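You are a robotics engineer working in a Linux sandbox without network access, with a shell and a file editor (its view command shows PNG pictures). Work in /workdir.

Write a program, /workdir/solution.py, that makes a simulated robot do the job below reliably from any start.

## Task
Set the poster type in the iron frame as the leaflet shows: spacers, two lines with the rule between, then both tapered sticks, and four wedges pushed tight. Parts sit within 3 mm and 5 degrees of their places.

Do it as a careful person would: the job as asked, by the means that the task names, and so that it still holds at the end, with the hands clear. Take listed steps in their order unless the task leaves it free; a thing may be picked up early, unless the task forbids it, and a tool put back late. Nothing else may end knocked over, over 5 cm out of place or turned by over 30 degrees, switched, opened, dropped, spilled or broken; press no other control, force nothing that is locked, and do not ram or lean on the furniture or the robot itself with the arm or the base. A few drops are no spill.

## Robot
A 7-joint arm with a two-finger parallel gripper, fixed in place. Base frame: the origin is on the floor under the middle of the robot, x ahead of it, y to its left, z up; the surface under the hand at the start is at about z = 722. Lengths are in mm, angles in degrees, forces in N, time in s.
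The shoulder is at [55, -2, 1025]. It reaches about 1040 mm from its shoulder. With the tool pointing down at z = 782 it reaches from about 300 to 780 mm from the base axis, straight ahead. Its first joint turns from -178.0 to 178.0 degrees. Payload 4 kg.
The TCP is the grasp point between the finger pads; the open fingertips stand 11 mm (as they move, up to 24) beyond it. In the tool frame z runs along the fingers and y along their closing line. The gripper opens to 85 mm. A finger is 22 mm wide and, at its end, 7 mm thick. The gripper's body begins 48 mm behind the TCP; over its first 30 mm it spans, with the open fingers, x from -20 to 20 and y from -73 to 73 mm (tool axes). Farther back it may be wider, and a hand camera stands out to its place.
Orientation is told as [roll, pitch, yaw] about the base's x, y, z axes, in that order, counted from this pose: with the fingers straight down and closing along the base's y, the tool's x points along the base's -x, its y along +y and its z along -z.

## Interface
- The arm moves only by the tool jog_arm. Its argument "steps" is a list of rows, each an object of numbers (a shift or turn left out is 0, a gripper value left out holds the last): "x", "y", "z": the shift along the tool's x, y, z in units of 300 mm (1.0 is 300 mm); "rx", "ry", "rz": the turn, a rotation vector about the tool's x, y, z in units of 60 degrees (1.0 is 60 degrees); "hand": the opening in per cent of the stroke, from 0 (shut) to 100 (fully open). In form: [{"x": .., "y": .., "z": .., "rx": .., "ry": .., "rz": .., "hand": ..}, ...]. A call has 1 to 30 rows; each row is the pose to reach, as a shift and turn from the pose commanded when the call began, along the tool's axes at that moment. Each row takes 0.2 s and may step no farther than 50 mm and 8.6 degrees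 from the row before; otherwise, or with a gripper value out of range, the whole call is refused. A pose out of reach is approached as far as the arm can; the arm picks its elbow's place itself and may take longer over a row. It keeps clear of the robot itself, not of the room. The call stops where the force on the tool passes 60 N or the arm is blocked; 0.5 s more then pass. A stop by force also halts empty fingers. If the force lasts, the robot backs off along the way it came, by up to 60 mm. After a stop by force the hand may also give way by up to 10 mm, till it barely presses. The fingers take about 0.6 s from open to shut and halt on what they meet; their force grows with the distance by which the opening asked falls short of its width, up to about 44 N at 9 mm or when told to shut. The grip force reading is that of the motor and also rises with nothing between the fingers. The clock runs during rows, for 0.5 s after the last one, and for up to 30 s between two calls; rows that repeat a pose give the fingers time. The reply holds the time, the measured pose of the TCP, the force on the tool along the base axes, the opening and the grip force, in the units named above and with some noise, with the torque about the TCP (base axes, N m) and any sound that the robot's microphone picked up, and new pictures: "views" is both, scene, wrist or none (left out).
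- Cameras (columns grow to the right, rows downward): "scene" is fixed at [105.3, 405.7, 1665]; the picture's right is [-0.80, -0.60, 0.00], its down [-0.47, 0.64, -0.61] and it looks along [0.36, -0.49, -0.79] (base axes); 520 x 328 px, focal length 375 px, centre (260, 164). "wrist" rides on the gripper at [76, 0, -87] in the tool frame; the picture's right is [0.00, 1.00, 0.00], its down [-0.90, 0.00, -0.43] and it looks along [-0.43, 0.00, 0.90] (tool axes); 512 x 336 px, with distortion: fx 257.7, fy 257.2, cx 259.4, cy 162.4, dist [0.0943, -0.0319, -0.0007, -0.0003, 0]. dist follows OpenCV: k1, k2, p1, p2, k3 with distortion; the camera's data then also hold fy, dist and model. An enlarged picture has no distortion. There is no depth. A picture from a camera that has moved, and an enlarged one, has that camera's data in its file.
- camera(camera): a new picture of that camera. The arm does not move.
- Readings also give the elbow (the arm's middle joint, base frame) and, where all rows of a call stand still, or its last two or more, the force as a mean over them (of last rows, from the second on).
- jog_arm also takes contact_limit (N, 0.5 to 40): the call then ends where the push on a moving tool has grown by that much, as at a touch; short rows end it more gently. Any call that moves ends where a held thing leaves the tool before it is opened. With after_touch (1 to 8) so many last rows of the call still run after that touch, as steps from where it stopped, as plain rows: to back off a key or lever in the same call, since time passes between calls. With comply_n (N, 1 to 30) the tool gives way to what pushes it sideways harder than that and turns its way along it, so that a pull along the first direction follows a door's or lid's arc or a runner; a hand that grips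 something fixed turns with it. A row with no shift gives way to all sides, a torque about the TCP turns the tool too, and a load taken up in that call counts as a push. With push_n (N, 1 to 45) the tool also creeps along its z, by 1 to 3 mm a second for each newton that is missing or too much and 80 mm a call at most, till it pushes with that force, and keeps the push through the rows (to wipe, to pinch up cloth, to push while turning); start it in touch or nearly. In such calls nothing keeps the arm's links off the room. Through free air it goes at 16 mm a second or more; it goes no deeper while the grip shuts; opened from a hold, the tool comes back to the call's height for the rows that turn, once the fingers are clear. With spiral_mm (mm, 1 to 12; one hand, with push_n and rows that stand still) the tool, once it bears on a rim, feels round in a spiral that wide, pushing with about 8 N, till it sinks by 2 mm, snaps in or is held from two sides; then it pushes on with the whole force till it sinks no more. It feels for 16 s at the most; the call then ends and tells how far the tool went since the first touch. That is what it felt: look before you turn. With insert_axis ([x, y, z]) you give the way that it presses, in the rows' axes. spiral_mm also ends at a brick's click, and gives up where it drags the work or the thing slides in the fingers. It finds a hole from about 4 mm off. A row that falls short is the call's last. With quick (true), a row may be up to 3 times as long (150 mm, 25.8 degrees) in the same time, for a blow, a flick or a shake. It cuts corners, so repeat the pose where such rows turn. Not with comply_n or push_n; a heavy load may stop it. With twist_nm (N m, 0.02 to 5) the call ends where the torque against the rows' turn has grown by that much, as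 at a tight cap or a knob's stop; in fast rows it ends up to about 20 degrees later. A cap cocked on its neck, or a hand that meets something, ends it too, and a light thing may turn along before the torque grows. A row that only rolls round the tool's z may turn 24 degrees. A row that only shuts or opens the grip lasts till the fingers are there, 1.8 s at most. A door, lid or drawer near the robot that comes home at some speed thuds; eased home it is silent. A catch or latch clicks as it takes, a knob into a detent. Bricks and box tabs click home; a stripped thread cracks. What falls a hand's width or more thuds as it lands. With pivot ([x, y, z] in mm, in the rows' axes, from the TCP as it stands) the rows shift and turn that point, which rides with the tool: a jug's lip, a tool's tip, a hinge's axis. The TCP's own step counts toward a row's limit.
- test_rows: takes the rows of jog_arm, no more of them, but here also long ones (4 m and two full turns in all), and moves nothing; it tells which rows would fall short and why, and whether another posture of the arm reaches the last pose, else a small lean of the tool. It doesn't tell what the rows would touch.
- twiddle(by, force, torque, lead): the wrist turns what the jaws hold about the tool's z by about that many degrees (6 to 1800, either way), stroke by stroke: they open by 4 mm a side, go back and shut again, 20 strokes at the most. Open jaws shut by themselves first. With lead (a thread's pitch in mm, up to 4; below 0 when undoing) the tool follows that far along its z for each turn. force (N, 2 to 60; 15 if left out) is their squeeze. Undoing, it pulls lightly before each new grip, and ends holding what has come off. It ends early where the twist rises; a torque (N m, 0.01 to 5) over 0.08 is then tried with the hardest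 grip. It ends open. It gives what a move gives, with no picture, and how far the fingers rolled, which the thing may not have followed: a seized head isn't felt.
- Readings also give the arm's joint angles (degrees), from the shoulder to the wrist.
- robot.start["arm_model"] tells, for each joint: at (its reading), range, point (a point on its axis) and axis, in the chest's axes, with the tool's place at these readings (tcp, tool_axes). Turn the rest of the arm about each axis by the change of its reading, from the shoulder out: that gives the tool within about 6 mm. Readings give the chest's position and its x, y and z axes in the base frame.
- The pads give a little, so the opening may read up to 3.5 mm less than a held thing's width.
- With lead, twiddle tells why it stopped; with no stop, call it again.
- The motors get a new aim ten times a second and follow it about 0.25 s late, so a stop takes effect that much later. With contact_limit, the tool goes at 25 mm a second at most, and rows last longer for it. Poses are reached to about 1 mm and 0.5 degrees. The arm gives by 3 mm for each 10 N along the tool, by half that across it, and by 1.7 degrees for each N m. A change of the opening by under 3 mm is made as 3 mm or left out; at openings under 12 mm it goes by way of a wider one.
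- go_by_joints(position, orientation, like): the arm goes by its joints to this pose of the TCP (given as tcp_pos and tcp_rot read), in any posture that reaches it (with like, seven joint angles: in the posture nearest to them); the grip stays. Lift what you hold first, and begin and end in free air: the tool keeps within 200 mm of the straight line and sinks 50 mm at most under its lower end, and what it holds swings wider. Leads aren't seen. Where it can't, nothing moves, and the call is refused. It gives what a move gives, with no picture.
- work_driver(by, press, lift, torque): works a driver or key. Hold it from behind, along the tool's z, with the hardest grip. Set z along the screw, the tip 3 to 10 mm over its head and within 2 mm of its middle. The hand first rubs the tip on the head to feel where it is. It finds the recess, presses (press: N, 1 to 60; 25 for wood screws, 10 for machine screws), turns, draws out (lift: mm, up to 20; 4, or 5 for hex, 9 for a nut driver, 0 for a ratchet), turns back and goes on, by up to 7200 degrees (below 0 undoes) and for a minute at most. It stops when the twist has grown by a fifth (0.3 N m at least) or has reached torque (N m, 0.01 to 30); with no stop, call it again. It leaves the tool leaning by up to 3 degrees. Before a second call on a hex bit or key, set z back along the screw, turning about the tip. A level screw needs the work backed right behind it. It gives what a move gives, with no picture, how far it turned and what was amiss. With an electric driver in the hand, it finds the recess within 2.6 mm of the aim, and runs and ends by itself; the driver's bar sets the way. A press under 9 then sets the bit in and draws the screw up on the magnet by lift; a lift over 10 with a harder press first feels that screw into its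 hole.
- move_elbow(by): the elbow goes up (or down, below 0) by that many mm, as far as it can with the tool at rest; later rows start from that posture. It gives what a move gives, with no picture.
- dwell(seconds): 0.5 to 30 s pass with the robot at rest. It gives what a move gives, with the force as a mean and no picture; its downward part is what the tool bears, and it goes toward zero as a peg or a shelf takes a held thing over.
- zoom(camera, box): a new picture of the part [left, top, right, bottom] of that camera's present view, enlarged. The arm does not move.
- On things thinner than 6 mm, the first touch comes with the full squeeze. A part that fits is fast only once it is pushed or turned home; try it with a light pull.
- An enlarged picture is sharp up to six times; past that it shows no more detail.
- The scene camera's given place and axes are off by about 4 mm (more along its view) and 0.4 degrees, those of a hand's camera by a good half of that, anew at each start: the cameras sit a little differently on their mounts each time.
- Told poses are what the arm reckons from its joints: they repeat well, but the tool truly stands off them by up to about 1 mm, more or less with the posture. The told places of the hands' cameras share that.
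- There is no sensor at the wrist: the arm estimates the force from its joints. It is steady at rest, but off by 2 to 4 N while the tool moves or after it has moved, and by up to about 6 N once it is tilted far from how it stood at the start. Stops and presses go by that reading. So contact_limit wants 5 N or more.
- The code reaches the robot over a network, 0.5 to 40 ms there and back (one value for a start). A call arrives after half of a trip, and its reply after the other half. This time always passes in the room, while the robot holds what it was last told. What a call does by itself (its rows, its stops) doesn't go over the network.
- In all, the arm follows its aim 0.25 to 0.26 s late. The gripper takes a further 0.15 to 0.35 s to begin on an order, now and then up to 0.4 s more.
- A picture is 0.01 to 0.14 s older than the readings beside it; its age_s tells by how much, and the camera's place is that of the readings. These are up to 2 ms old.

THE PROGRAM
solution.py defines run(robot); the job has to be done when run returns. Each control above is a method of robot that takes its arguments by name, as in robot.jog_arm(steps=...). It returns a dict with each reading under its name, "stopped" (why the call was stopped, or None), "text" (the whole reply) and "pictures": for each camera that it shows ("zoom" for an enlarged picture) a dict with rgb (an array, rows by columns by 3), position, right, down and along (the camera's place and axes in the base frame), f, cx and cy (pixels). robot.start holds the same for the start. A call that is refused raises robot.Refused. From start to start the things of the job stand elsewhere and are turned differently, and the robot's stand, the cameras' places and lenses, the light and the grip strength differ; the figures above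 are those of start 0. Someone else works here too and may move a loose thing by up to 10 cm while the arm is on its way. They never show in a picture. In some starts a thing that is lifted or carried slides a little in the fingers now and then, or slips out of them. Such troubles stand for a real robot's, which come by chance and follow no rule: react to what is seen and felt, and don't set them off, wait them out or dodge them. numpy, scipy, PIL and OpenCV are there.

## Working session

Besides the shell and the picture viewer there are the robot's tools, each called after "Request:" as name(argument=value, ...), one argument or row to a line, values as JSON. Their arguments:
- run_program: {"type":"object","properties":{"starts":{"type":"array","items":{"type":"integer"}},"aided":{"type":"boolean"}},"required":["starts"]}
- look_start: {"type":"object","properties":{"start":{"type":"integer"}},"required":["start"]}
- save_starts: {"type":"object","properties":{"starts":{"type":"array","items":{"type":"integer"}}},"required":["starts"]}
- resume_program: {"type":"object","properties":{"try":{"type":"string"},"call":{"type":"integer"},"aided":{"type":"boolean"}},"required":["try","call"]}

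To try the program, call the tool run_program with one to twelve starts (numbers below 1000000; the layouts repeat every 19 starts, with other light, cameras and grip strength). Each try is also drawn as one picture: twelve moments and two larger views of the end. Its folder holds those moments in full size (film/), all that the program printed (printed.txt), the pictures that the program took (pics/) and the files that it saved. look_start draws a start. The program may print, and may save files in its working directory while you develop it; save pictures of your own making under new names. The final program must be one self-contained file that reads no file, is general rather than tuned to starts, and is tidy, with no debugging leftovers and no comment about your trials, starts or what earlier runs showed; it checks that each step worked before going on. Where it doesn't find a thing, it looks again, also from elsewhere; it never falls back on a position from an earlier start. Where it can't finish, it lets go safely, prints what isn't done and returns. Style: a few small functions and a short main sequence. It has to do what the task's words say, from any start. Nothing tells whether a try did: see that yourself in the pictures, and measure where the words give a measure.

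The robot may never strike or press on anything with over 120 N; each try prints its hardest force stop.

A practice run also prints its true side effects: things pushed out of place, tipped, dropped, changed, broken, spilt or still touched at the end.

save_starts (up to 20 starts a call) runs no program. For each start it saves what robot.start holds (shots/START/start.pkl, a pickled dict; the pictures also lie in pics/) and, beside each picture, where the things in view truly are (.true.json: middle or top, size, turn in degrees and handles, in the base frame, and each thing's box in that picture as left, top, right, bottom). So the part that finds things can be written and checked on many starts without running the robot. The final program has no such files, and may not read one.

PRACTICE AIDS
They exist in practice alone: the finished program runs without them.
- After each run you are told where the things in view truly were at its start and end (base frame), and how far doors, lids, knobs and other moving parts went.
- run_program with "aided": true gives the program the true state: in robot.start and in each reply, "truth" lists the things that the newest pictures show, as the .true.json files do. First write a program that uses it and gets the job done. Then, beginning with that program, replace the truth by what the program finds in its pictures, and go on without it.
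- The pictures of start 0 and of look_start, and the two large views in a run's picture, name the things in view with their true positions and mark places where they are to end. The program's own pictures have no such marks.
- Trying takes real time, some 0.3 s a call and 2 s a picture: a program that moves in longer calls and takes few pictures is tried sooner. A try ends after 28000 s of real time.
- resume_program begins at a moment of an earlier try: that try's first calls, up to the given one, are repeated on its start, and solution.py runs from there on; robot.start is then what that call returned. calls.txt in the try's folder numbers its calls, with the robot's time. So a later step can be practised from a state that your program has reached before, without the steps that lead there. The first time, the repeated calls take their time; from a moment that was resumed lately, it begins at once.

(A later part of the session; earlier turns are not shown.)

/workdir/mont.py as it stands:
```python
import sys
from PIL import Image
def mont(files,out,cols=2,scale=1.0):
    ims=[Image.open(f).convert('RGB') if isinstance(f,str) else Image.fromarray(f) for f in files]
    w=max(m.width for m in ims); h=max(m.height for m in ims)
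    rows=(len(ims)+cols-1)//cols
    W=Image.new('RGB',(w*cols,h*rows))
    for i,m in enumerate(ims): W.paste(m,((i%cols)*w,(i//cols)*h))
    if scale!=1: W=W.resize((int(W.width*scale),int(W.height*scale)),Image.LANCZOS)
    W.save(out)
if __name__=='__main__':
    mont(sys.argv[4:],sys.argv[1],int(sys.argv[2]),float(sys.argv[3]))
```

```bash
cd /workdir && ls runs/012_start5 runs/012_start5/film && grep -E "slide|loose|calibrate " runs/012_start5/log.txt | cut -c1-420; grep miss runs/012_start5/log.txt | sed -n '13p;17p;$p'; grep miss runs/012_start5/log.txt | tail -13 | sed 's/.*&\[[^]]*\]//'
```

```text
runs/012_start5:
calls.txt
film
film.png
keep.pkl
log.txt
pics
printed.txt
solution.py

runs/012_start5/film:
00_0s.png
01_33s.png
02_86s.png
03_128s.png
04_182s.png
05_251s.png
06_313s.png
07_430s.png
08_593s.png
09_774s.png
10_858s.png
11_961s.png
  < calibrate [[ 3.2  0.7  1.2 -0.   0.1  0. ],[511.9  -1.5 746.  -90.    0.    0. ],0.19]
  < calibrate [[ 3.1  0.7  1.2 -0.   0.1  0. ],[511.9  -1.5 746.  -90.    0.    0. ],0.19]
  loose stick[251.8 -61.8 176.4] stick[245.9   0.5  -3.8] wide wedge[ 209.8 -141.7   76.6] wide wedge[ 129.5 -212.2   91.7] narrow wedge[ 284.3 -145.5  116.7] narrow wedge[391.9 -68.5 102.7] &[-413.5 -151.   172.9] N[-254.9  -11.2  -35.4] K[-252.5 -219.9  -31.7] C[-338.2   48.8 -122. ] A[-112.6 -226.1  -51.9] Y[  21.9 -186.7 -175.6] L[-330.9 -218.4 -105.8] I[-486.8   81.2   51.4] rule[240.4  55.4   4.6] long spacer[2
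      slide [-3.6 -0.2  0.   0.1 -0.   0. ]
      slide [ 1.9 -1.9  0.  -0.1  0.   0. ]
      slide [-3.5 -0.4  0.  -0.1  0.  -0. ]
      slide [-0.6 -0.   0.  -0.3 -0.   0. ]
      slide [-1.8 -0.5 -0.   0.4  0.  -0. ]
      slide [-2.2 -0.3 -0.  -0.9  0.   0. ]
      slide [-3.9 -0.4  0.   0.2 -0.   0. ]
      slide [-0.2 -0.5  0.  -0.  -0.  -0. ]
      slide [-1.  -0.3  0.   0.2  0.   0. ]
      slide [  3.5   0.    0.  359.5  -0.   -0. ]
      slide [   3.5    0.    -0.  -359.5   -0.    -0. ]
      slide [-1.3 -1.7  0.   0.1  0.   0. ]
      slide [ -0.2  -0.2  -0.  359.7  -0.   -0. ]
      slide [-1.2  0.8 -0.  -0.5  0.   0. ]
      slide [-1.9 -1.9  0.  -1.   0.   0. ]
      slide [-0.3  0.2 -0.   0.1 -0.  -0. ]
      slide [-3.2 -1.9  0.  -0.7 -0.   0. ]
    miss long[-0.   0.1 -0.1] shor[ 0.6 -0.1 -0.1] Y[ 0.1 -0.1 -0.3] A[ 0.1 -0.1 -0.1] L[ 0.1 -0.1  0.2] C[ 0.1 -0.2  0.4] rule[ 0.2 -3.4  0.2] K[ 0.4 -0.   0.2] N[ 0.2 -0.1 -0. ] I[ 0.1 -0.   0.2] &[ 0.3 -0.1  0.2] stic[-0.   1.5 -0.2] stic[-1.5  1.3 -9. ]
    miss long[-0.1  0.4 -0.1] shor[ 0.4 -0.6 -0.1] Y[-0.   0.2 -0.4] A[-0.1  0.1 -0.1] L[-0.2  0.1  0. ] C[-0.2  0.1  0. ] rule[-0.1 -3.   0.1] K[0.2 0.2 0.2] N[-0.1  0.2  0.1] I[-0.2  0.1 -0.1] &[-0.1  0.1 -0.1] stic[-0.3  2.  -0.4] stic[-1.9  0.2  0.1] narr[-0.4  0.1 -1.5] narr[-1.6  0.1 -0.5] wide[ 0.1  3.7 -0.5] wide[-0.3  0.5  0.9]
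    miss long[-0.2  0.5 -0.1] shor[ 0.2 -0.4 -0.1] Y[-0.3  0.4 -0.4] A[-0.3  0.4 -0.1] L[-0.5  0.4  0.1] C[-0.5  0.3  0.1] rule[-0.3 -2.8  0.2] K[-0.1  0.4  0.2] N[-0.3  0.4  0.1] I[-0.6  0.4 -0.2] &[-0.5  0.4  0.1] stic[-0.7  1.8 -0.3] stic[-2.   0.8  0.4] narr[-0.4  3.9 -1.4] narr[-6.1  0.1  0.1] wide[-0.   6.6 -0.6] wide[-6.3 -0.1  0.3]
 stic[-0.3  2.  -0.4] stic[-1.9  0.2  0.1] narr[-0.4  0.1 -1.5] narr[-1.6  0.1 -0.5] wide[ 0.1  3.7 -0.5] wide[-0.3  0.5  0.9]
 stic[-0.1  2.1 -0.1] stic[-2.2  0.1  0.1] narr[-0.1  3.2 -1.1] narr[-1.4  0.1 -0.6] wide[ 0.2  3.6 -0.4] wide[-0.1  0.3  0.5]
 stic[-0.   2.2 -0.2] stic[-1.8  0.3  0.1] narr[ 0.1  3.1 -0.6] narr[-3.9  0.1 -0.5] wide[ 0.4  3.7 -0.3] wide[0.  0.4 0.4]
 stic[-0.5  2.4 -0.3] stic[-2.   0.7  0.2] narr[-0.4  3.  -0.9] narr[-4.   0.3 -0.6] wide[ 0.   4.7 -0.3] wide[-0.2  0.6  1. ]
 stic[-0.3  2.4 -0.3] stic[-1.7  0.7  0.3] narr[-0.2  3.1 -1.5] narr[-3.7  0.3 -0.3] wide[ 0.1  4.5 -0.5] wide[-3.8  0.3  0.3]
 stic[-0.2  2.  -0.2] stic[-1.8  0.5  0.4] narr[-0.1  4.4 -1.1] narr[-3.7 -0.1 -0.4] wide[ 0.2  4.2 -0.4] wide[-3.8 -0.2  0.4]
 stic[-0.2  2.2 -0.2] stic[-1.8  0.7  0.2] narr[-0.1  4.3 -0.8] narr[-5.5  0.1 -0.8] wide[ 0.1  4.3 -0.2] wide[-3.6  0.3  0.6]
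 stic[-0.3  2.6 -0.3] stic[-1.7  0.9  0.3] narr[ 0.   4.2 -1.4] narr[-4.9  0.1 -1.7] wide[ 0.3  6.5 -0.4] wide[-3.5  0.5  0.5]
 stic[-0.7  2.3 -0.4] stic[-1.9  0.8  0. ] narr[-0.4  3.9 -1. ] narr[-5.   0.3 -1.2] wide[ 0.   6.3 -0.6] wide[-5.8  0.1 -0. ]
 stic[-0.5  2.2 -0.3] stic[-1.8  0.8  0.5] narr[-0.3  4.7 -1.1] narr[-4.9  0.  -0.4] wide[ 0.1  6.  -0.7] wide[-5.4  0.   0.6]
 stic[-0.3  2.3 -0.2] stic[-1.7  0.9  0.3] narr[-0.1  4.3 -1.1] narr[-6.5 -0.  -0.8] wide[ 0.2  5.9 -0.6] wide[-4.9  0.3  0.1]
 stic[-0.5  2.  -0.5] stic[-1.8  0.7  0.3] narr[-0.1  4.2 -0.8] narr[-6.  -0.1 -0.7] wide[ 0.3  6.9 -0.5] wide[-4.9  0.4  0.3]
 stic[-0.7  1.8 -0.3] stic[-2.   0.8  0.4] narr[-0.4  3.9 -1.4] narr[-6.1  0.1  0.1] wide[-0.   6.6 -0.6] wide[-6.3 -0.1  0.3]
```

View /workdir/runs/012_start5/film.png

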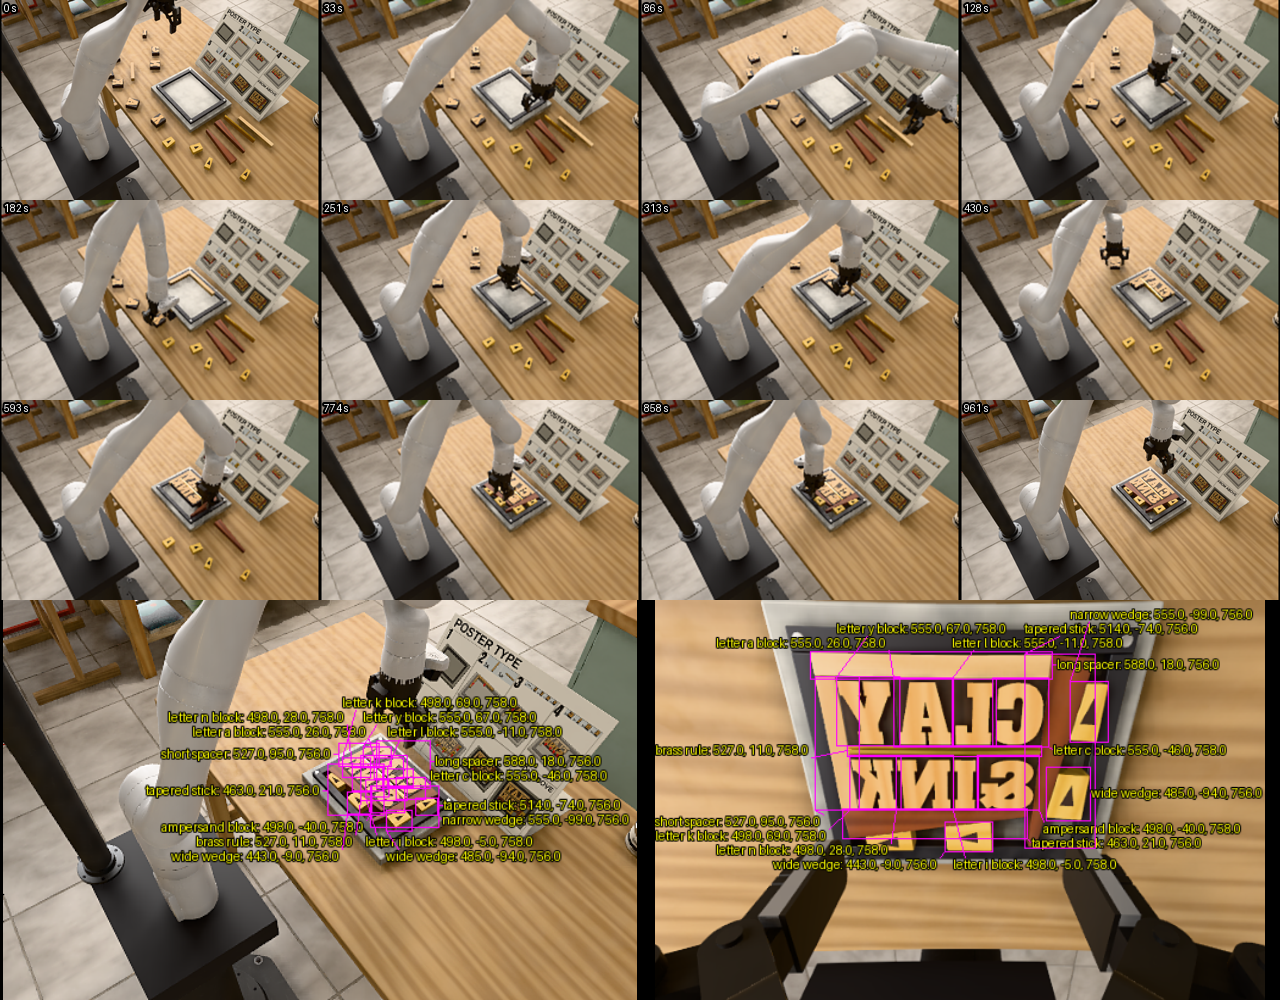

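```bash
cd /workdir && python - <<'E'
import pickle
from mont import mont
k=pickle.load(open('runs/006_start0/keep.pkl','rb'))
print(type(k),len(k))
ims=[]
for q in (k if isinstance(k,list) else k.values()):
    r=q[1] if isinstance(q,tuple) else q
    for n,c in r['pictures'].items(): print(n,c['rgb'].shape,c['f'],c['position']); ims.append(c['rgb'])
mont(ims,'v/a.png',4,0.6)
E
sed -n '/^def run/,$p' runs/006_start0/solution.py
```

```text
<class 'list'> 32
scene (328, 520, 3) 374.8 [ 105.3  405.7 1665. ]
wrist (336, 512, 3) 257.7 [ 545.3 -375.2  864.1]
zoom (333, 512, 3) 684.4 [ 545.3 -375.2  864. ]
zoom (333, 512, 3) 1011.8 [ 545.3 -375.2  864. ]
zoom (333, 512, 3) 1010.8 [ 545.2 -375.2  864. ]
scene (328, 520, 3) 374.8 [ 105.3  405.7 1665. ]
wrist (336, 512, 3) 257.7 [ 448.7 -161.1 1011. ]
zoom (333, 512, 3) 525.1 [ 448.7 -161.1 1011. ]
zoom (333, 512, 3) 525.1 [ 448.7 -161.1 1011. ]
zoom (333, 512, 3) 525.1 [ 448.7 -161.1 1011. ]
zoom (333, 512, 3) 517.1 [ 448.7 -161.1 1011. ]
zoom (333, 512, 3) 517.1 [ 448.7 -161.1 1011. ]
zoom (333, 512, 3) 517.1 [ 448.7 -161.1 1011. ]
scene (328, 520, 3) 374.8 [ 105.3  405.7 1665. ]
wrist (336, 512, 3) 257.7 [ 423.9 -160.7  966.6]
zoom (333, 512, 3) 525.1 [ 423.9 -160.7  966.6]
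zoom (333, 512, 3) 525.1 [ 423.9 -160.7  966.6]
zoom (333, 512, 3) 525.1 [ 423.9 -160.7  966.6]
zoom (333, 512, 3) 517.1 [ 423.9 -160.7  966.6]
zoom (333, 512, 3) 517.1 [ 423.9 -160.7  966.6]
zoom (333, 512, 3) 517.1 [ 423.9 -160.7  966.6]
scene (328, 520, 3) 374.8 [ 105.3  405.7 1665. ]
wrist (336, 512, 3) 257.7 [ 530.6 -277.   966.7]
zoom (333, 512, 3) 525.1 [ 530.6 -277.   966.8]
zoom (333, 512, 3) 525.1 [ 530.6 -277.   966.8]
zoom (333, 512, 3) 525.1 [ 530.5 -277.   966.8]
zoom (333, 512, 3) 517.1 [ 530.5 -277.   966.8]
zoom (333, 512, 3) 517.1 [ 530.5 -276.9  966.8]
zoom (333, 512, 3) 517.1 [ 530.5 -276.9  966.8]
scene (328, 520, 3) 374.8 [ 105.3  405.7 1665. ]
wrist (336, 512, 3) 257.7 [504.2 -58.5 967.6]
zoom (333, 512, 3) 525.1 [504.2 -58.6 967.6]
zoom (333, 512, 3) 525.1 [504.2 -58.6 967.6]
zoom (333, 512, 3) 525.1 [504.2 -58.7 967.6]
zoom (333, 512, 3) 517.1 [504.2 -58.7 967.6]
zoom (333, 512, 3) 517.1 [504.2 -58.7 967.6]
zoom (333, 512, 3) 517.1 [504.2 -58.8 967.6]
def run(robot):
    A=Arm(robot); keep=[]
    def shot(r):
        keep.append(r); print(brief(r))
    r=A.move([660,-375,850],rot(0,-42),views='both',hold=2); shot(r); 
    for box in ([160,80,352,206],[190,100,320,185],[190,140,320,225]):
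        keep.append(robot.zoom(camera='wrist',box=box))
    # frame from several sides
    for p,R in (([480,-160,900],rot(0,25.5)),([500,-160,880],rot(0,0)),([530,-200,880],rot(90,0)),([530,-120,880],rot(-90,0))):
        r=A.move(p,R,views='both',hold=2); shot(r)
        for box in ([0,0,256,168],[256,0,512,168],[128,0,384,168],[128,120,384,288],[0,120,256,288],[256,120,512,288]):
            keep.append(robot.zoom(camera='wrist',box=box))
    pickle.dump(keep,open('keep.pkl','wb'))
```

View /workdir/v/a.png

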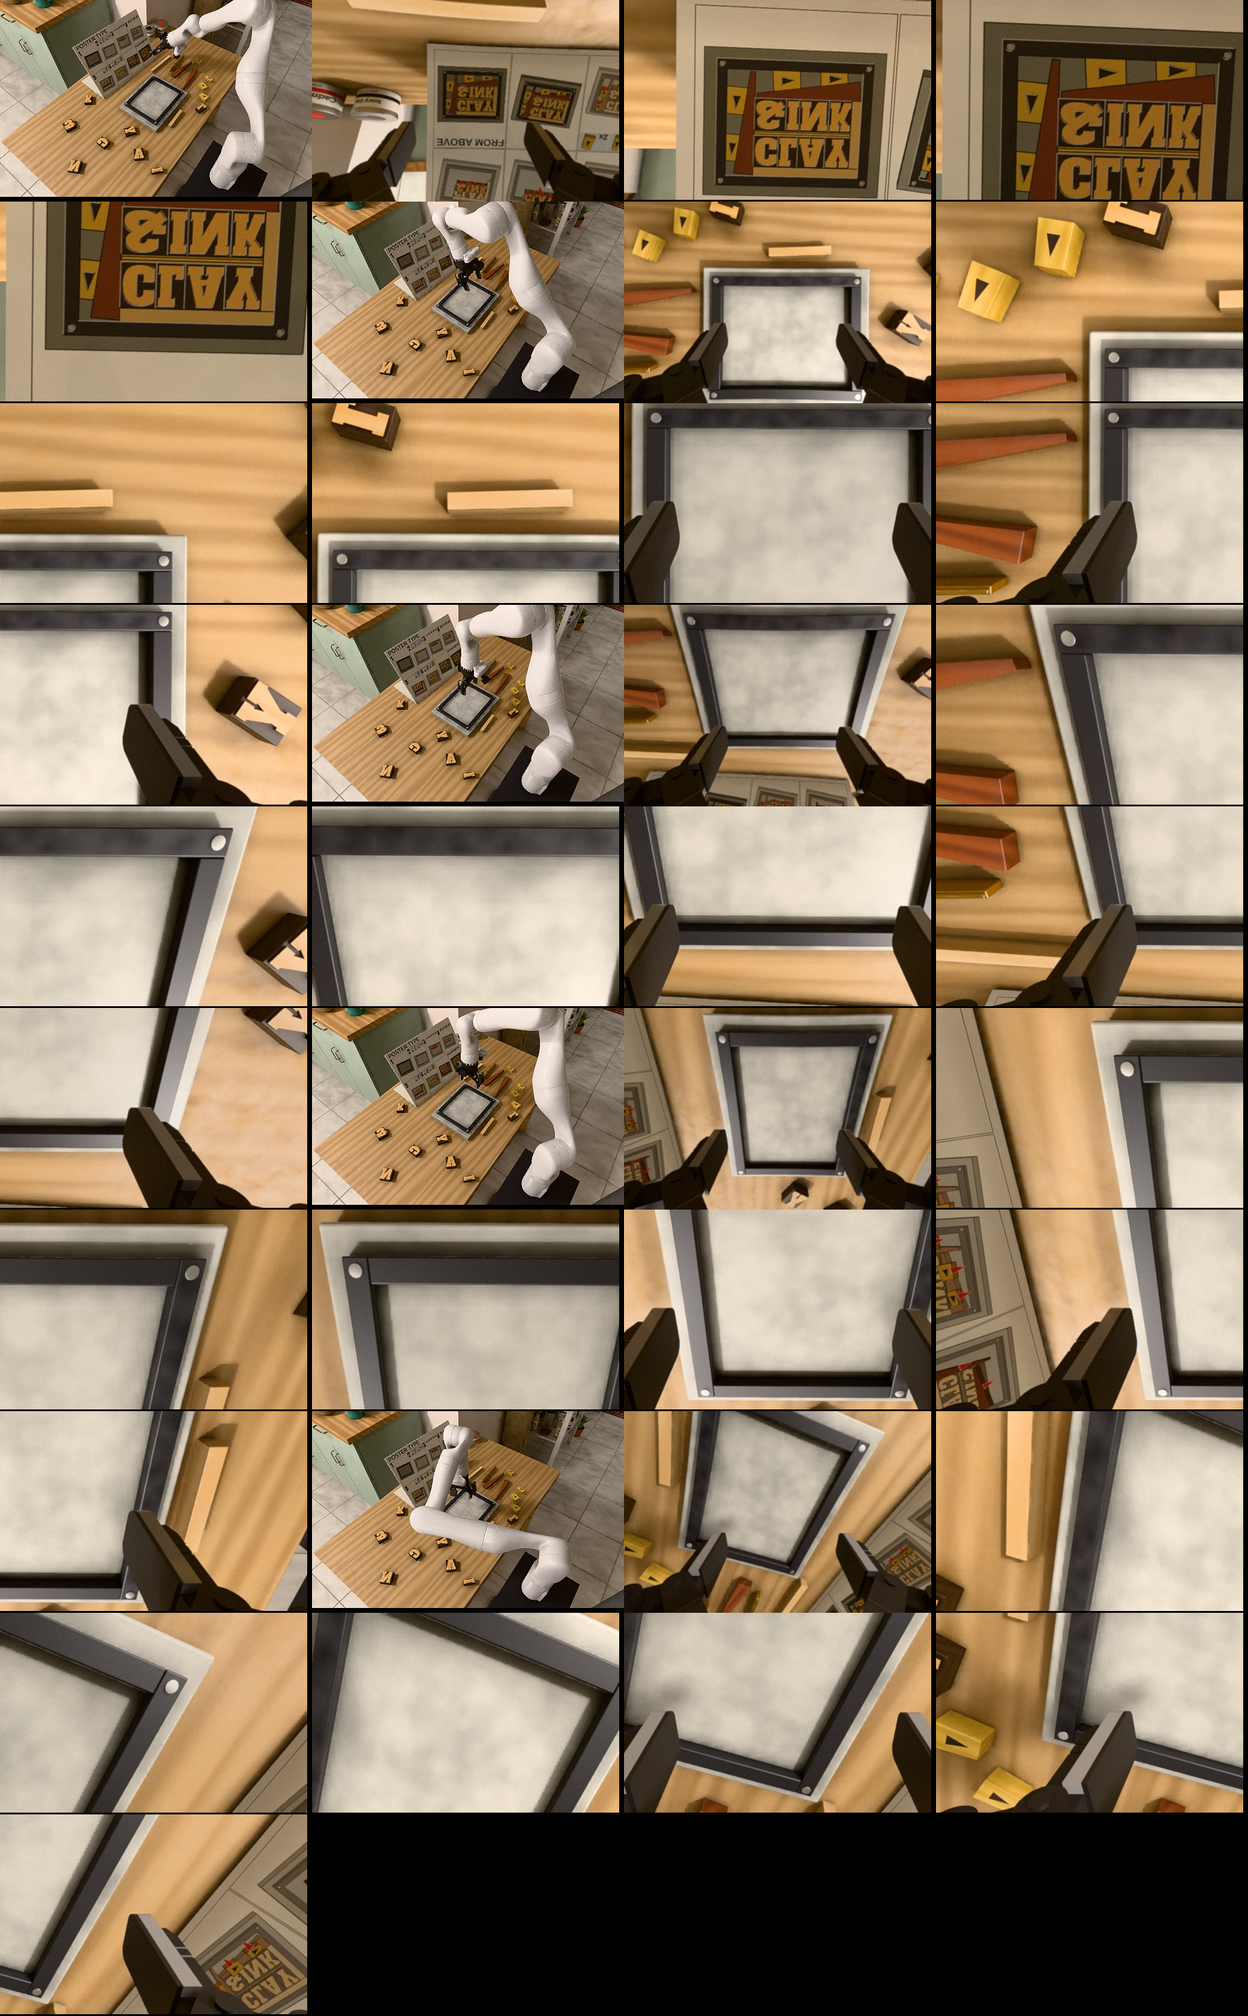

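```bash
cd /workdir && ls && cat build.sh && cat src/a_head.py src/b_geometry.py src/c_shapes.py
```

```text
F.pkl
base.py
build.sh
cal.pkl
common.py
exp1.py
geo.py
glyph_mean.pkl
glyph_views.pkl
mont.py
pics
runs
shots
sol.py
solution.py
src
start0
t_cal.py
t_cal2.py
t_col.py
t_dbg.py
t_frame.py
t_glyph.py
t_hover.py
t_leaf.py
t_match.py
t_ov.py
t_plan.py
t_reach.py
t_snap.py
v
#!/bin/bash
cat src/[a-y]_*.py > sol.py
cat sol.py src/z_debug.py > solution.py
python -c "import solution"
"""Sets the poster type in the iron frame and locks it with the sticks and wedges.

Lengths are in mm and angles in degrees. A pose is a 4 x 4 matrix in the base frame. A part's pose is that of the
middle of its foot. The hand's pose has z up along the fingers and y along their closing line; its camera sits at -x.
"""
import itertools
from dataclasses import dataclass

import cv2
import numpy as np
from scipy.optimize import least_squares
from scipy.spatial import ConvexHull
from scipy.spatial.transform import Rotation


# ---------------------------------------------------------------- geometry

def pose(x=0, y=0, z=0, yaw=0, pitch=0, roll=0):
    return poses(np.array([[x, y, z, yaw, pitch, roll]], float))[0]


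def poses(rows):
    result = np.tile(np.eye(4), (len(rows), 1, 1))
    result[:, :3, :3] = Rotation.from_euler('ZYX', rows[:, 3:], degrees=True).as_matrix()
    result[:, :3, 3] = rows[:, :3]
    return result


def numbers(place):
    """x, y, z, yaw, pitch and roll of a pose."""
    return np.r_[place[:3, 3], Rotation.from_matrix(place[:3, :3]).as_euler('ZYX', degrees=True)]


def apply(place, points):
    return np.asarray(points, float) @ place[..., :3, :3].swapaxes(-1, -2) + place[..., None, :3, 3]


def between(first, second):
    """The second pose in the axes of the first."""
    return np.linalg.inv(first) @ second


def taper(length, wide, narrow):
    """Outline along x, with the narrow end at +x."""
    return np.array([[-length, -wide], [length, -narrow], [length, narrow], [-length, wide]]) / 2


def box(length, width):
    return taper(length, width, width)


def circle(radius, x=0, y=0):
    angles = np.radians(np.arange(0, 360, 15))
    return np.c_[x + radius * np.cos(angles), y + radius * np.sin(angles)]


def rim(outline, z, gap=2.0, least=1):
    """Points along an outline at height z, each with the normal to the right of its way."""
    rows = []
    for start, way in zip(outline, np.roll(outline, -1, 0) - outline):
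        length = np.linalg.norm(way)
        count = max(least, round(length / gap))
        rows += [[*start + way * (i + 1) / (count + 1), z, way[1] / length, -way[0] / length, 0] for i in range(count)]
    return rows


def clearance(points, things):
    """Distance of each point from the nearest of the (shape, pose) pairs; under 0 inside one."""
    gaps = [(apply(np.linalg.inv(place), points) @ shape.faces[:, :3].T + shape.faces[:, 3]).max(-1)
            for shape, place in things]
    return np.min(gaps + [np.full(np.shape(points)[:-1], 1e3)], 0)


# ---------------------------------------------------------------- the things

class Shape:
    """What a thing looks like from above.

    patches: (outlines, shade) pairs, painted in turn; channel: the mix of log red, green and blue that they refer to;
    faint: contrast in that channel that counts as noise; marks: outlines with the brighter side on their left.
    """

    def __init__(self, outline, height, patches, channel, faint, yaws, marks=(), plain=True):
        self.outline, self.height, self.patches = outline, height, patches
        self.channel, self.faint, self.yaws = channel, faint, yaws
        if outline is not None:
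            self.corners = np.array([[x, y, z] for z in (0, height) for x, y in outline])
            self.faces = ConvexHull(self.corners).equations
        edges = [row + [1] for mark in marks for row in rim(mark, height)]
        edges += [row + [0] for z in (height, 0) if plain for row in rim(outline, z, 4.0, 14)]
        self.edges = np.array(edges)


def letter(width, face):
    glyph = [np.array([corner.split(',') for corner in loop.split()], float) for loop in face.split('/')]
    patches = [([box(width + 1, 51)], 0), (glyph, 1)]
    return Shape(box(width, 50), 23, patches, (1.2, 0, -0.3), 0.15, range(0, 360, 10), glyph, False)


def bar(length, wide, narrow, height, channel, faint):
    outline = taper(length, wide, narrow)
    patches = [([taper(length + 16, wide + 16, narrow + 16)], 0), ([outline], 1)]
    return Shape(outline, height, patches, channel, faint, range(0, 180 if wide == narrow else 360, 3))


def wedge(wide):
    outline, arrow = taper(42, wide, wide - 6), np.array([[-8, -6], [-8, 6], [12, 0]])
    patches = [([taper(54, wide + 12, wide + 6)], 0.6), ([outline], 1), ([arrow], -0.2)]
    return Shape(outline, 19, patches, (-0.5, 1.5, -0.5), 0.05, range(0, 360, 10), [arrow])


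SHAPES = {
    'long spacer': bar(167, 15, 15, 19, (1.2, 0, -0.4), 0.06),
    'short spacer': bar(108, 15, 15, 19, (1.2, 0, -0.4), 0.06),
    'rule': bar(152, 8, 8, 23, (-0.3, 1.3, -0.5), 0.05),
    'stick': bar(161, 30, 7, 19, (0.6, -1, 0.3), 0.04),
    'narrow wedge': wedge(21),
    'wide wedge': wedge(32),
    'Y': letter(40, '-9.3,-22.7 9.3,-22.7 9.3,-13 6.8,-13 6.8,-7 16.2,12.8 18.1,12.8 18.1,22.7 -.5,22.7 -.5,12.8 '
                    '1.2,12.8 -1.7,4.9 -4.9,12.8 -2.9,12.8 -2.9,22.7 -18.2,22.7 -18.2,12.8 -16.2,12.8 -7.1,-7 '
                    '-7.1,-13 -9.3,-13'),
    'A': letter(43, '-19.6,-22.7 .2,-22.7 .2,-13 -2.6,-13 -1.8,-8.7 4,-8.7 5,-13 2.3,-13 2.3,-22.7 19.7,-22.7 19.7,-13 '
                    '17.9,-13 9.1,22.7 -9,22.7 -17.8,-13 -19.6,-13 / -1,-2 1.1,8 3.4,-2'),
    'L': letter(31, '-13.7,-22.7 13.7,-22.7 13.7,-13 11.6,-13 11.6,12.8 13.7,12.8 13.7,22.7 -5.1,22.7 -5.1,12.8 '
                    '-1,12.8 -1,-12.6 -4.6,-12.6 -4.6,-7.5 -13.7,-7.5'),
    'C': letter(38, '-17.3,-18.5 -11.5,-21.7 -3,-22.9 5.5,-21.7 11,-18.5 15.3,-12.5 17.2,-4.5 17.2,4.5 15.3,12.5 11,18.5 '
                    '5.5,21.7 -3,22.9 -11.5,21.7 -17.3,18.5 -17.3,4.3 -5.2,4.3 -4.9,10.5 -2,12.5 1.3,10.5 1.3,-10.5 '
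                    '-2,-12.5 -4.9,-10.5 -5.2,-3.8 -17.3,-3.8'),
    'K': letter(36, '-16.2,-22.7 -4.9,-22.7 1,-4.8 2.5,-6.5 2.5,-13 .6,-13 .6,-22.7 16.2,-22.7 16.2,-13 14.2,-13 '
                    '14.2,12.8 16.2,12.8 16.2,22.7 .8,22.7 .8,12.8 2.6,12.8 2.6,6 -3.4,12.8 -.9,12.8 -.9,22.7 '
                    '-16.2,22.7 -16.2,12.8 -14.1,12.8 -7.4,5 -14.3,-13 -16.2,-13'),
    'N': letter(46, '-19,-22.7 -5.6,-22.7 7.8,3 7.8,-13 5.4,-13 5.4,-22.7 21.3,-22.7 21.3,-13 18.8,-13 18.8,12.8 '
                    '21.3,12.8 21.3,22.7 3.9,22.7 -7.9,0 -7.9,12.8 -5.6,12.8 -5.6,22.7 -21.3,22.7 -21.3,12.8 -19,12.8'),
    'I': letter(21, '-8.7,-22.7 8.7,-22.7 8.7,-13 6.5,-13 6.5,13 8.7,13 8.7,22.7 -8.7,22.7 -8.7,13 -6.5,13 -6.5,-13 '
                    '-8.7,-13'),
    '&': letter(49, '-16.2,-21.8 -11.5,-19.2 -4,-22.2 7,-22.8 15.5,-20.7 20.7,-16.6 22.9,-9.5 20.7,-3.2 15,1 19.6,6 '
                    '20.8,12 17.7,18.6 11.5,21.7 3,23 -5.5,22.3 -14.1,18.9 -14.1,7.6 -2.5,7.6 -1,11.5 3,12.3 5.2,9.8 '
                    '3,6.7 -7.6,-1 -7.6,2.5 -21.6,2.5 -21.6,-6.8 -17.7,-8 -22.9,-12.8 / -2,-11.5 4.5,-6.3 7.2,-9 5,-12.3'),
}
RIVETS = np.array([[x, y, 13.5] for x in (-113, 113) for y in (-91, 91)])
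RIVET = Shape(None, 0, None, None, None, None, [circle(4.5)], False)
FRAME = Shape(box(275, 228), 12, [([box(260, 215)], 1), ([box(242, 198)], 0), ([box(206, 162)], 1),
                                  ([circle(4.5, x, y) for x, y, _ in RIVETS], 1)], (0, 0.3, 0.7), 0.1, range(0, 180, 3))
LEAFLET = Shape(box(420, 200) + [0, 100], 270, [([box(480, 28)], 0), ([box(420, 14) + [0, 7]], 1)],
                (-1, 0, 1), 0.05, range(-25, 26), (), False)
LEAFLET.faces = ConvexHull([[x, y, z] for x in (-210, 210) for y, z in ((0, 0), (90, 280), (200, 0))]).equations
LEAFLET.height = 0
STONE = Shape(box(275, 228), 36, None, None, None, None)
```

```bash
cd /workdir && cat src/d_vision.py src/e_arm.py
```

```text
# ---------------------------------------------------------------- seeing

class Picture:
    def __init__(self, data, mount=np.eye(4)):
        self.told = np.eye(4)
        self.told[:3] = np.column_stack([data[key] for key in ('right', 'down', 'along', 'position')])
        self.place = self.told @ mount
        self.on_hand = data.get('dist') is not None
        self.lens = data['dist'] if self.on_hand else np.zeros(5)
        self.focal = np.array([data['f'], data.get('fy') or data['f']])
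        self.centre = np.array([data['cx'], data['cy']]) - 0.5
        self.image = cv2.GaussianBlur(data['rgb'].astype(np.float32), (0, 0), 0.6)

    def slopes(self, points):
        local = (points - self.place[:3, 3]) @ self.place[:3, :3]
        return np.clip(local[..., :2] / np.maximum(local[..., 2:], 1), -1.2, 1.2)

    def pixels(self, points):
        x, y = np.moveaxis(self.slopes(points), -1, 0)
        k1, k2, p1, p2, k3 = self.lens
        r2 = x * x + y * y
        gain = 1 + r2 * (k1 + r2 * (k2 + r2 * k3))
        bent = [x * gain + 2 * p1 * x * y + p2 * (r2 + 2 * x * x), y * gain + 2 * p2 * x * y + p1 * (r2 + 2 * y * y)]
        return (np.stack(bent, -1) * self.focal + self.centre).astype(np.float32)

    def colours(self, points):
        return cv2.remap(self.image, self.pixels(points), None, cv2.INTER_CUBIC, borderMode=cv2.BORDER_REPLICATE)

    def worth(self, points):
        """How well the points show: best from straight above, not at all past the border or behind open fingers."""
        pixels = self.pixels(points)
        inside = np.minimum(pixels, self.image.shape[1::-1] - pixels).min(-1) / 25
        if self.on_hand:
            x, y = np.moveaxis(self.slopes(points), -1, 0)
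            inside = np.minimum(inside, np.maximum(0.3 - abs(x), 0.12 + 0.8 * np.maximum(abs(x) - 0.47, 0) - y) * 12)
        sight = self.place[:3, 3] - points
        return np.clip(inside, 0, 1) * (sight[..., 2] / np.linalg.norm(sight, axis=-1)) ** 8


def top_view(pictures, centre, size, grain):
    """The pictures laid onto the level plane of a pose: the cells' places, their log colours and which were seen."""
    x, y = np.meshgrid(*[np.arange(-side / 2, side / 2 + grain, grain) for side in size])
    points = apply(centre, np.dstack([x, y, 0 * x]))
    weights = [picture.worth(points)[..., None] + 1e-9 for picture in pictures]
    colours = sum(w * picture.colours(points) for w, picture in zip(weights, pictures)) / sum(weights)
    return points, np.log(np.maximum(colours, 0) + 20).astype(np.float32), sum(weights)[..., 0] > 1e-5


def stencil(shape, yaw, grain):
    """The shape's shades, turned by yaw, and the share of each cell that it covers."""
    half = int(np.linalg.norm(shape.patches[0][0][0], axis=1).max() / grain) + 1
    layers = np.zeros((8 * half + 4, 8 * half + 4, 2), np.float32)
    for outlines, shade in shape.patches:
        corners = [(outline @ pose(yaw=yaw)[:2, :2].T / grain + half) * 4 + 1.5 for outline in outlines]
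        cv2.fillPoly(layers, [np.int32(c * 16) for c in corners], (shade, 1), shift=4)
    shades, cover = cv2.split(cv2.resize(layers, (2 * half + 1,) * 2, interpolation=cv2.INTER_AREA))
    return shades / np.maximum(cover, 1e-6), cover / cover.sum()


def match(pictures, shape, centre, size, grain=2.0, yaws=None, count=1, taken=()):
    """The best (score, pose) pairs of a shape that stands on the plane of `centre`, by normalised correlation."""
    half = len(stencil(shape, 0, grain)[0]) // 2
    points, colours, seen = top_view(pictures, centre @ pose(z=shape.height), np.add(size, 2 * half * grain), grain)
    seen[:half] = seen[-half:] = seen[:, :half] = seen[:, -half:] = False
    image = colours @ np.float32(shape.channel)
    image -= image.mean()
    best, best_yaw = np.zeros(image.shape), np.zeros(image.shape)
    for yaw in shape.yaws if yaws is None else yaws:
        shades, cover = stencil(shape, yaw, grain)
        shades -= (shades * cover).sum()
        shades /= np.sqrt((shades ** 2 * cover).sum())
        variance = cv2.filter2D(image ** 2, -1, cover) - cv2.filter2D(image, -1, cover) ** 2
        score = seen * cv2.filter2D(image, -1, shades * cover) / np.sqrt(abs(variance) + shape.faint ** 2)
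        best_yaw[score > best] = yaw
        best = np.maximum(best, score)
    best[clearance(points - [0, 0, shape.height], taken) < 6] = 0
    found = []
    for _ in range(count):
        cell = np.unravel_index(best.argmax(), best.shape)
        found.append((best[cell], pose(*points[cell][:2], centre[2, 3], numbers(centre)[3] + best_yaw[cell])))
        best[np.linalg.norm(points - points[cell], axis=-1) < 25] = 0
    return found


def edge_scores(picture, shape, places, reach):
    """Mean contrast across the shape's edges, for each of the poses."""
    points, normals, signed = shape.edges[:, :3], shape.edges[:, 3:6], shape.edges[:, 6]
    eye = apply(np.linalg.inv(places[0]), [picture.place[:3, 3]])
    shown = (points[:, 2] > 0) | (((eye - points) * normals).sum(1) > 12)
    points, normals, signed = points[shown], normals[shown], signed[shown]
    step = (picture.colours(apply(places, points - reach * normals))
            - picture.colours(apply(places, points + reach * normals)))
    contrast = np.where(signed, step[..., 0], np.sqrt((step ** 2).mean(-1)))
    return (contrast / (abs(contrast) + 30)).mean(-1)


def fit(picture, shape, guess, spread):
    """Score and pose where the edges fit best; spread is the doubt in x, y, z, yaw, pitch and roll."""
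    random = np.random.default_rng(0)
    pixel = np.linalg.norm(picture.place[:3, 3] - guess[:3, 3]) / picture.focal[0]
    spread = np.r_[spread, np.zeros(6 - len(spread))]
    trials = random.uniform(-1, 1, (900, 6)) * spread
    for scale in 0.7 ** np.arange(9):
        scores = edge_scores(picture, shape, guess @ poses(trials), max(pixel, 1.5 * scale))
        leaders = trials[np.argsort(-scores)[:20]]
        mixes = leaders[random.integers(20, size=(3, 300))]
        trials = np.r_[leaders, mixes[0] + 0.5 * (mixes[1] - mixes[2]) + random.normal(0, 0.1 * scale, (300, 6)) * spread]
    return scores.max(), guess @ pose(*leaders[0])


def calibrate(sightings, frame):
    """The hand camera's true mount and the frame's pose, from (picture, rivet, point where it seemed to be)."""
    def errors(values):
        mount, rivets = pose(*values[:6]), apply(frame @ pose(*values[6:8], 0, values[8]), RIVETS)
        misses = []
        for picture, rivet, point in sightings:
            local = apply(np.linalg.inv(picture.told @ mount), [rivets[rivet]])[0]
            misses += list(local[:2] - picture.slopes(point) * local[2])
        return np.r_[misses, 0.05 * values[:6]]

    result = least_squares(errors, np.zeros(9), loss='soft_l1', f_scale=0.4)
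    return pose(*result.x[:6]), frame @ pose(*result.x[6:8], 0, result.x[8]), np.sqrt(np.mean(result.fun ** 2))


# ---------------------------------------------------------------- the arm

class Mishap(Exception):
    """A step did not work."""


TOOL = np.diag([-1.0, 1, -1, 1])
WRIST = 309.5
HAND_BALLS = np.array([[0, -48, 55, 28], [0, 48, 55, 28], [0, 0, 110, 48], [0, 0, 170, 48], [0, 0, 240, 52],
                       [0, 0, 310, 58], [-88, 0, 100, 28], [-55, -25, 165, 28], [-55, 25, 165, 28], [48, 0, 115, 28]])


def tip(opening):
    """How far the fingertips stand beyond the TCP."""
    return 11 + 57.15 * (np.sqrt(1 - (opening / 114.3 - 0.1028) ** 2) - 0.767)


def finger_points(opening):
    return np.array([[x, side * (opening / 2 + share * thick), up - tip(opening)]
                     for x in np.linspace(-11, 11, 5) for side in (-1, 1) for share in (0, 0.5, 1)
                     for up, thick in ((0, 7), (7, 11), (12, 12.5), (24, 12.5), (36, 16))])


class Arm:
    def __init__(self, robot):
        self.robot, self.mount = robot, np.eye(4)
        self.shoulder = robot.start['chest position'] + np.multiply(robot.start['arm_model']['point'][0], [1, 1, 0])
        self.note(robot.start)

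    def note(self, reply):
        self.reply, self.width = reply, reply['width']
        self.hand = pose(*reply['tcp_pos'], *reply['tcp_rot'][::-1])

    def bearing(self, point):
        return np.degrees(np.arctan2(point[1] - self.shoulder[1], point[0] - self.shoulder[0]))

    def twist(self, hand):
        """The hand's yaw against the arm; the last joint's stop lies at 0 and 360."""
        return (numbers(hand)[3] - self.bearing(hand[:3, 3])) % 360

    def reaches(self, hand):
        wrist = hand[:3, 3] + WRIST * hand[:3, 2] - self.shoulder
        spare = 10 + np.degrees(np.arccos(min(hand[2, 2], 1)))
        return np.linalg.norm(wrist) < 726 and np.hypot(*wrist[:2]) > 235 and spare < self.twist(hand) < 360 - spare

    def leaned(self, hand):
        """The pose, leaned outward as far as it takes to be in reach."""
        bearing = self.bearing(hand[:3, 3])
        for lean in range(0, 45, 5):
            result = pose(*hand[:3, 3], bearing, -lean) @ pose(yaw=numbers(hand)[3] - bearing)
            if np.linalg.norm(result[:3, 3] + WRIST * result[:3, 2] - self.shoulder) < 715:
                break
        return result

    def follow(self, path, opening=None, **options):
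        """Runs through the poses; tells whether the call was stopped."""
        rows = []
        for place in path:
            step = between(self.hand @ TOOL, place @ TOOL)
            values = np.r_[step[:3, 3] / 300, Rotation.from_matrix(step[:3, :3]).as_rotvec(degrees=True) / 60]
            rows.append(dict(zip(('x', 'y', 'z', 'rx', 'ry', 'rz'), values.tolist())))
            if opening is not None:
                rows[-1]['hand'] = float(np.clip(opening / 0.85, 0, 100))
        self.note(self.robot.jog_arm(steps=rows, **options))
        return bool(self.reply['stopped'])

    def line(self, start, target, step):
        """Poses on a straight line to the target that keep the last joint off its stop."""
        first, last = [np.r_[hand[:3, 3], self.twist(hand), numbers(hand)[4:]] for hand in (start, target)]
        count = int(max(np.linalg.norm((last - first)[:3]) / step, 1) + 0.999)
        while True:
            rows = np.linspace(first, last, count + 1)
            rows[:, 3] += np.degrees(np.unwrap(np.radians(self.bearing(rows.T))))
            if np.linalg.norm(np.diff(rows[:, 3:], axis=0), axis=1).max() < 7.5:
                return list(poses(rows[1:]))
            count += 1

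    def glide(self, target, opening=None, step=40):
        """Moves through free air."""
        while True:
            path = self.line(self.hand, target, step)
            if self.follow(path[:20] if len(path) > 20 else path + [target] * 2, opening):
                raise Mishap('the arm met something on its way')
            if len(path) <= 20:
                break
        if np.linalg.norm(self.hand[:3, 3] - target[:3, 3]) > 6:
            raise Mishap('the arm fell short')

    def settle(self, target):
        """Takes out what a long move has left over."""
        if np.linalg.norm(self.hand[:3, 3] - target[:3, 3]) > 0.4:
            self.follow([target] * 2)

    def feel(self, target, force=6):
        """Moves slowly until the target or a touch; tells whether it touched."""
        step = max(3, np.linalg.norm(self.hand[:3, 3] - target[:3, 3]) / 26)
        return self.follow(self.line(self.hand, target, step) + [target] * 2, contact_limit=force)

    def fingers(self, opening):
        self.follow([self.hand] * 3, opening)

    def unwind(self, target):
        """Goes to a high pose by the joints, ending with the elbow up."""
        like = [self.bearing(target[:3, 3]), 20, 0, 90, 0, 70, self.twist(target) - 180]
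        self.note(self.robot.go_by_joints(position=target[:3, 3].tolist(), orientation=numbers(target)[:2:-1].tolist(),
                                          like=[float(angle) for angle in like]))
        self.fingers(85)

    def look(self, camera='wrist'):
        data = self.robot.camera(camera=camera)['pictures'][camera]
        return Picture(data, self.mount if camera == 'wrist' else np.eye(4))
```

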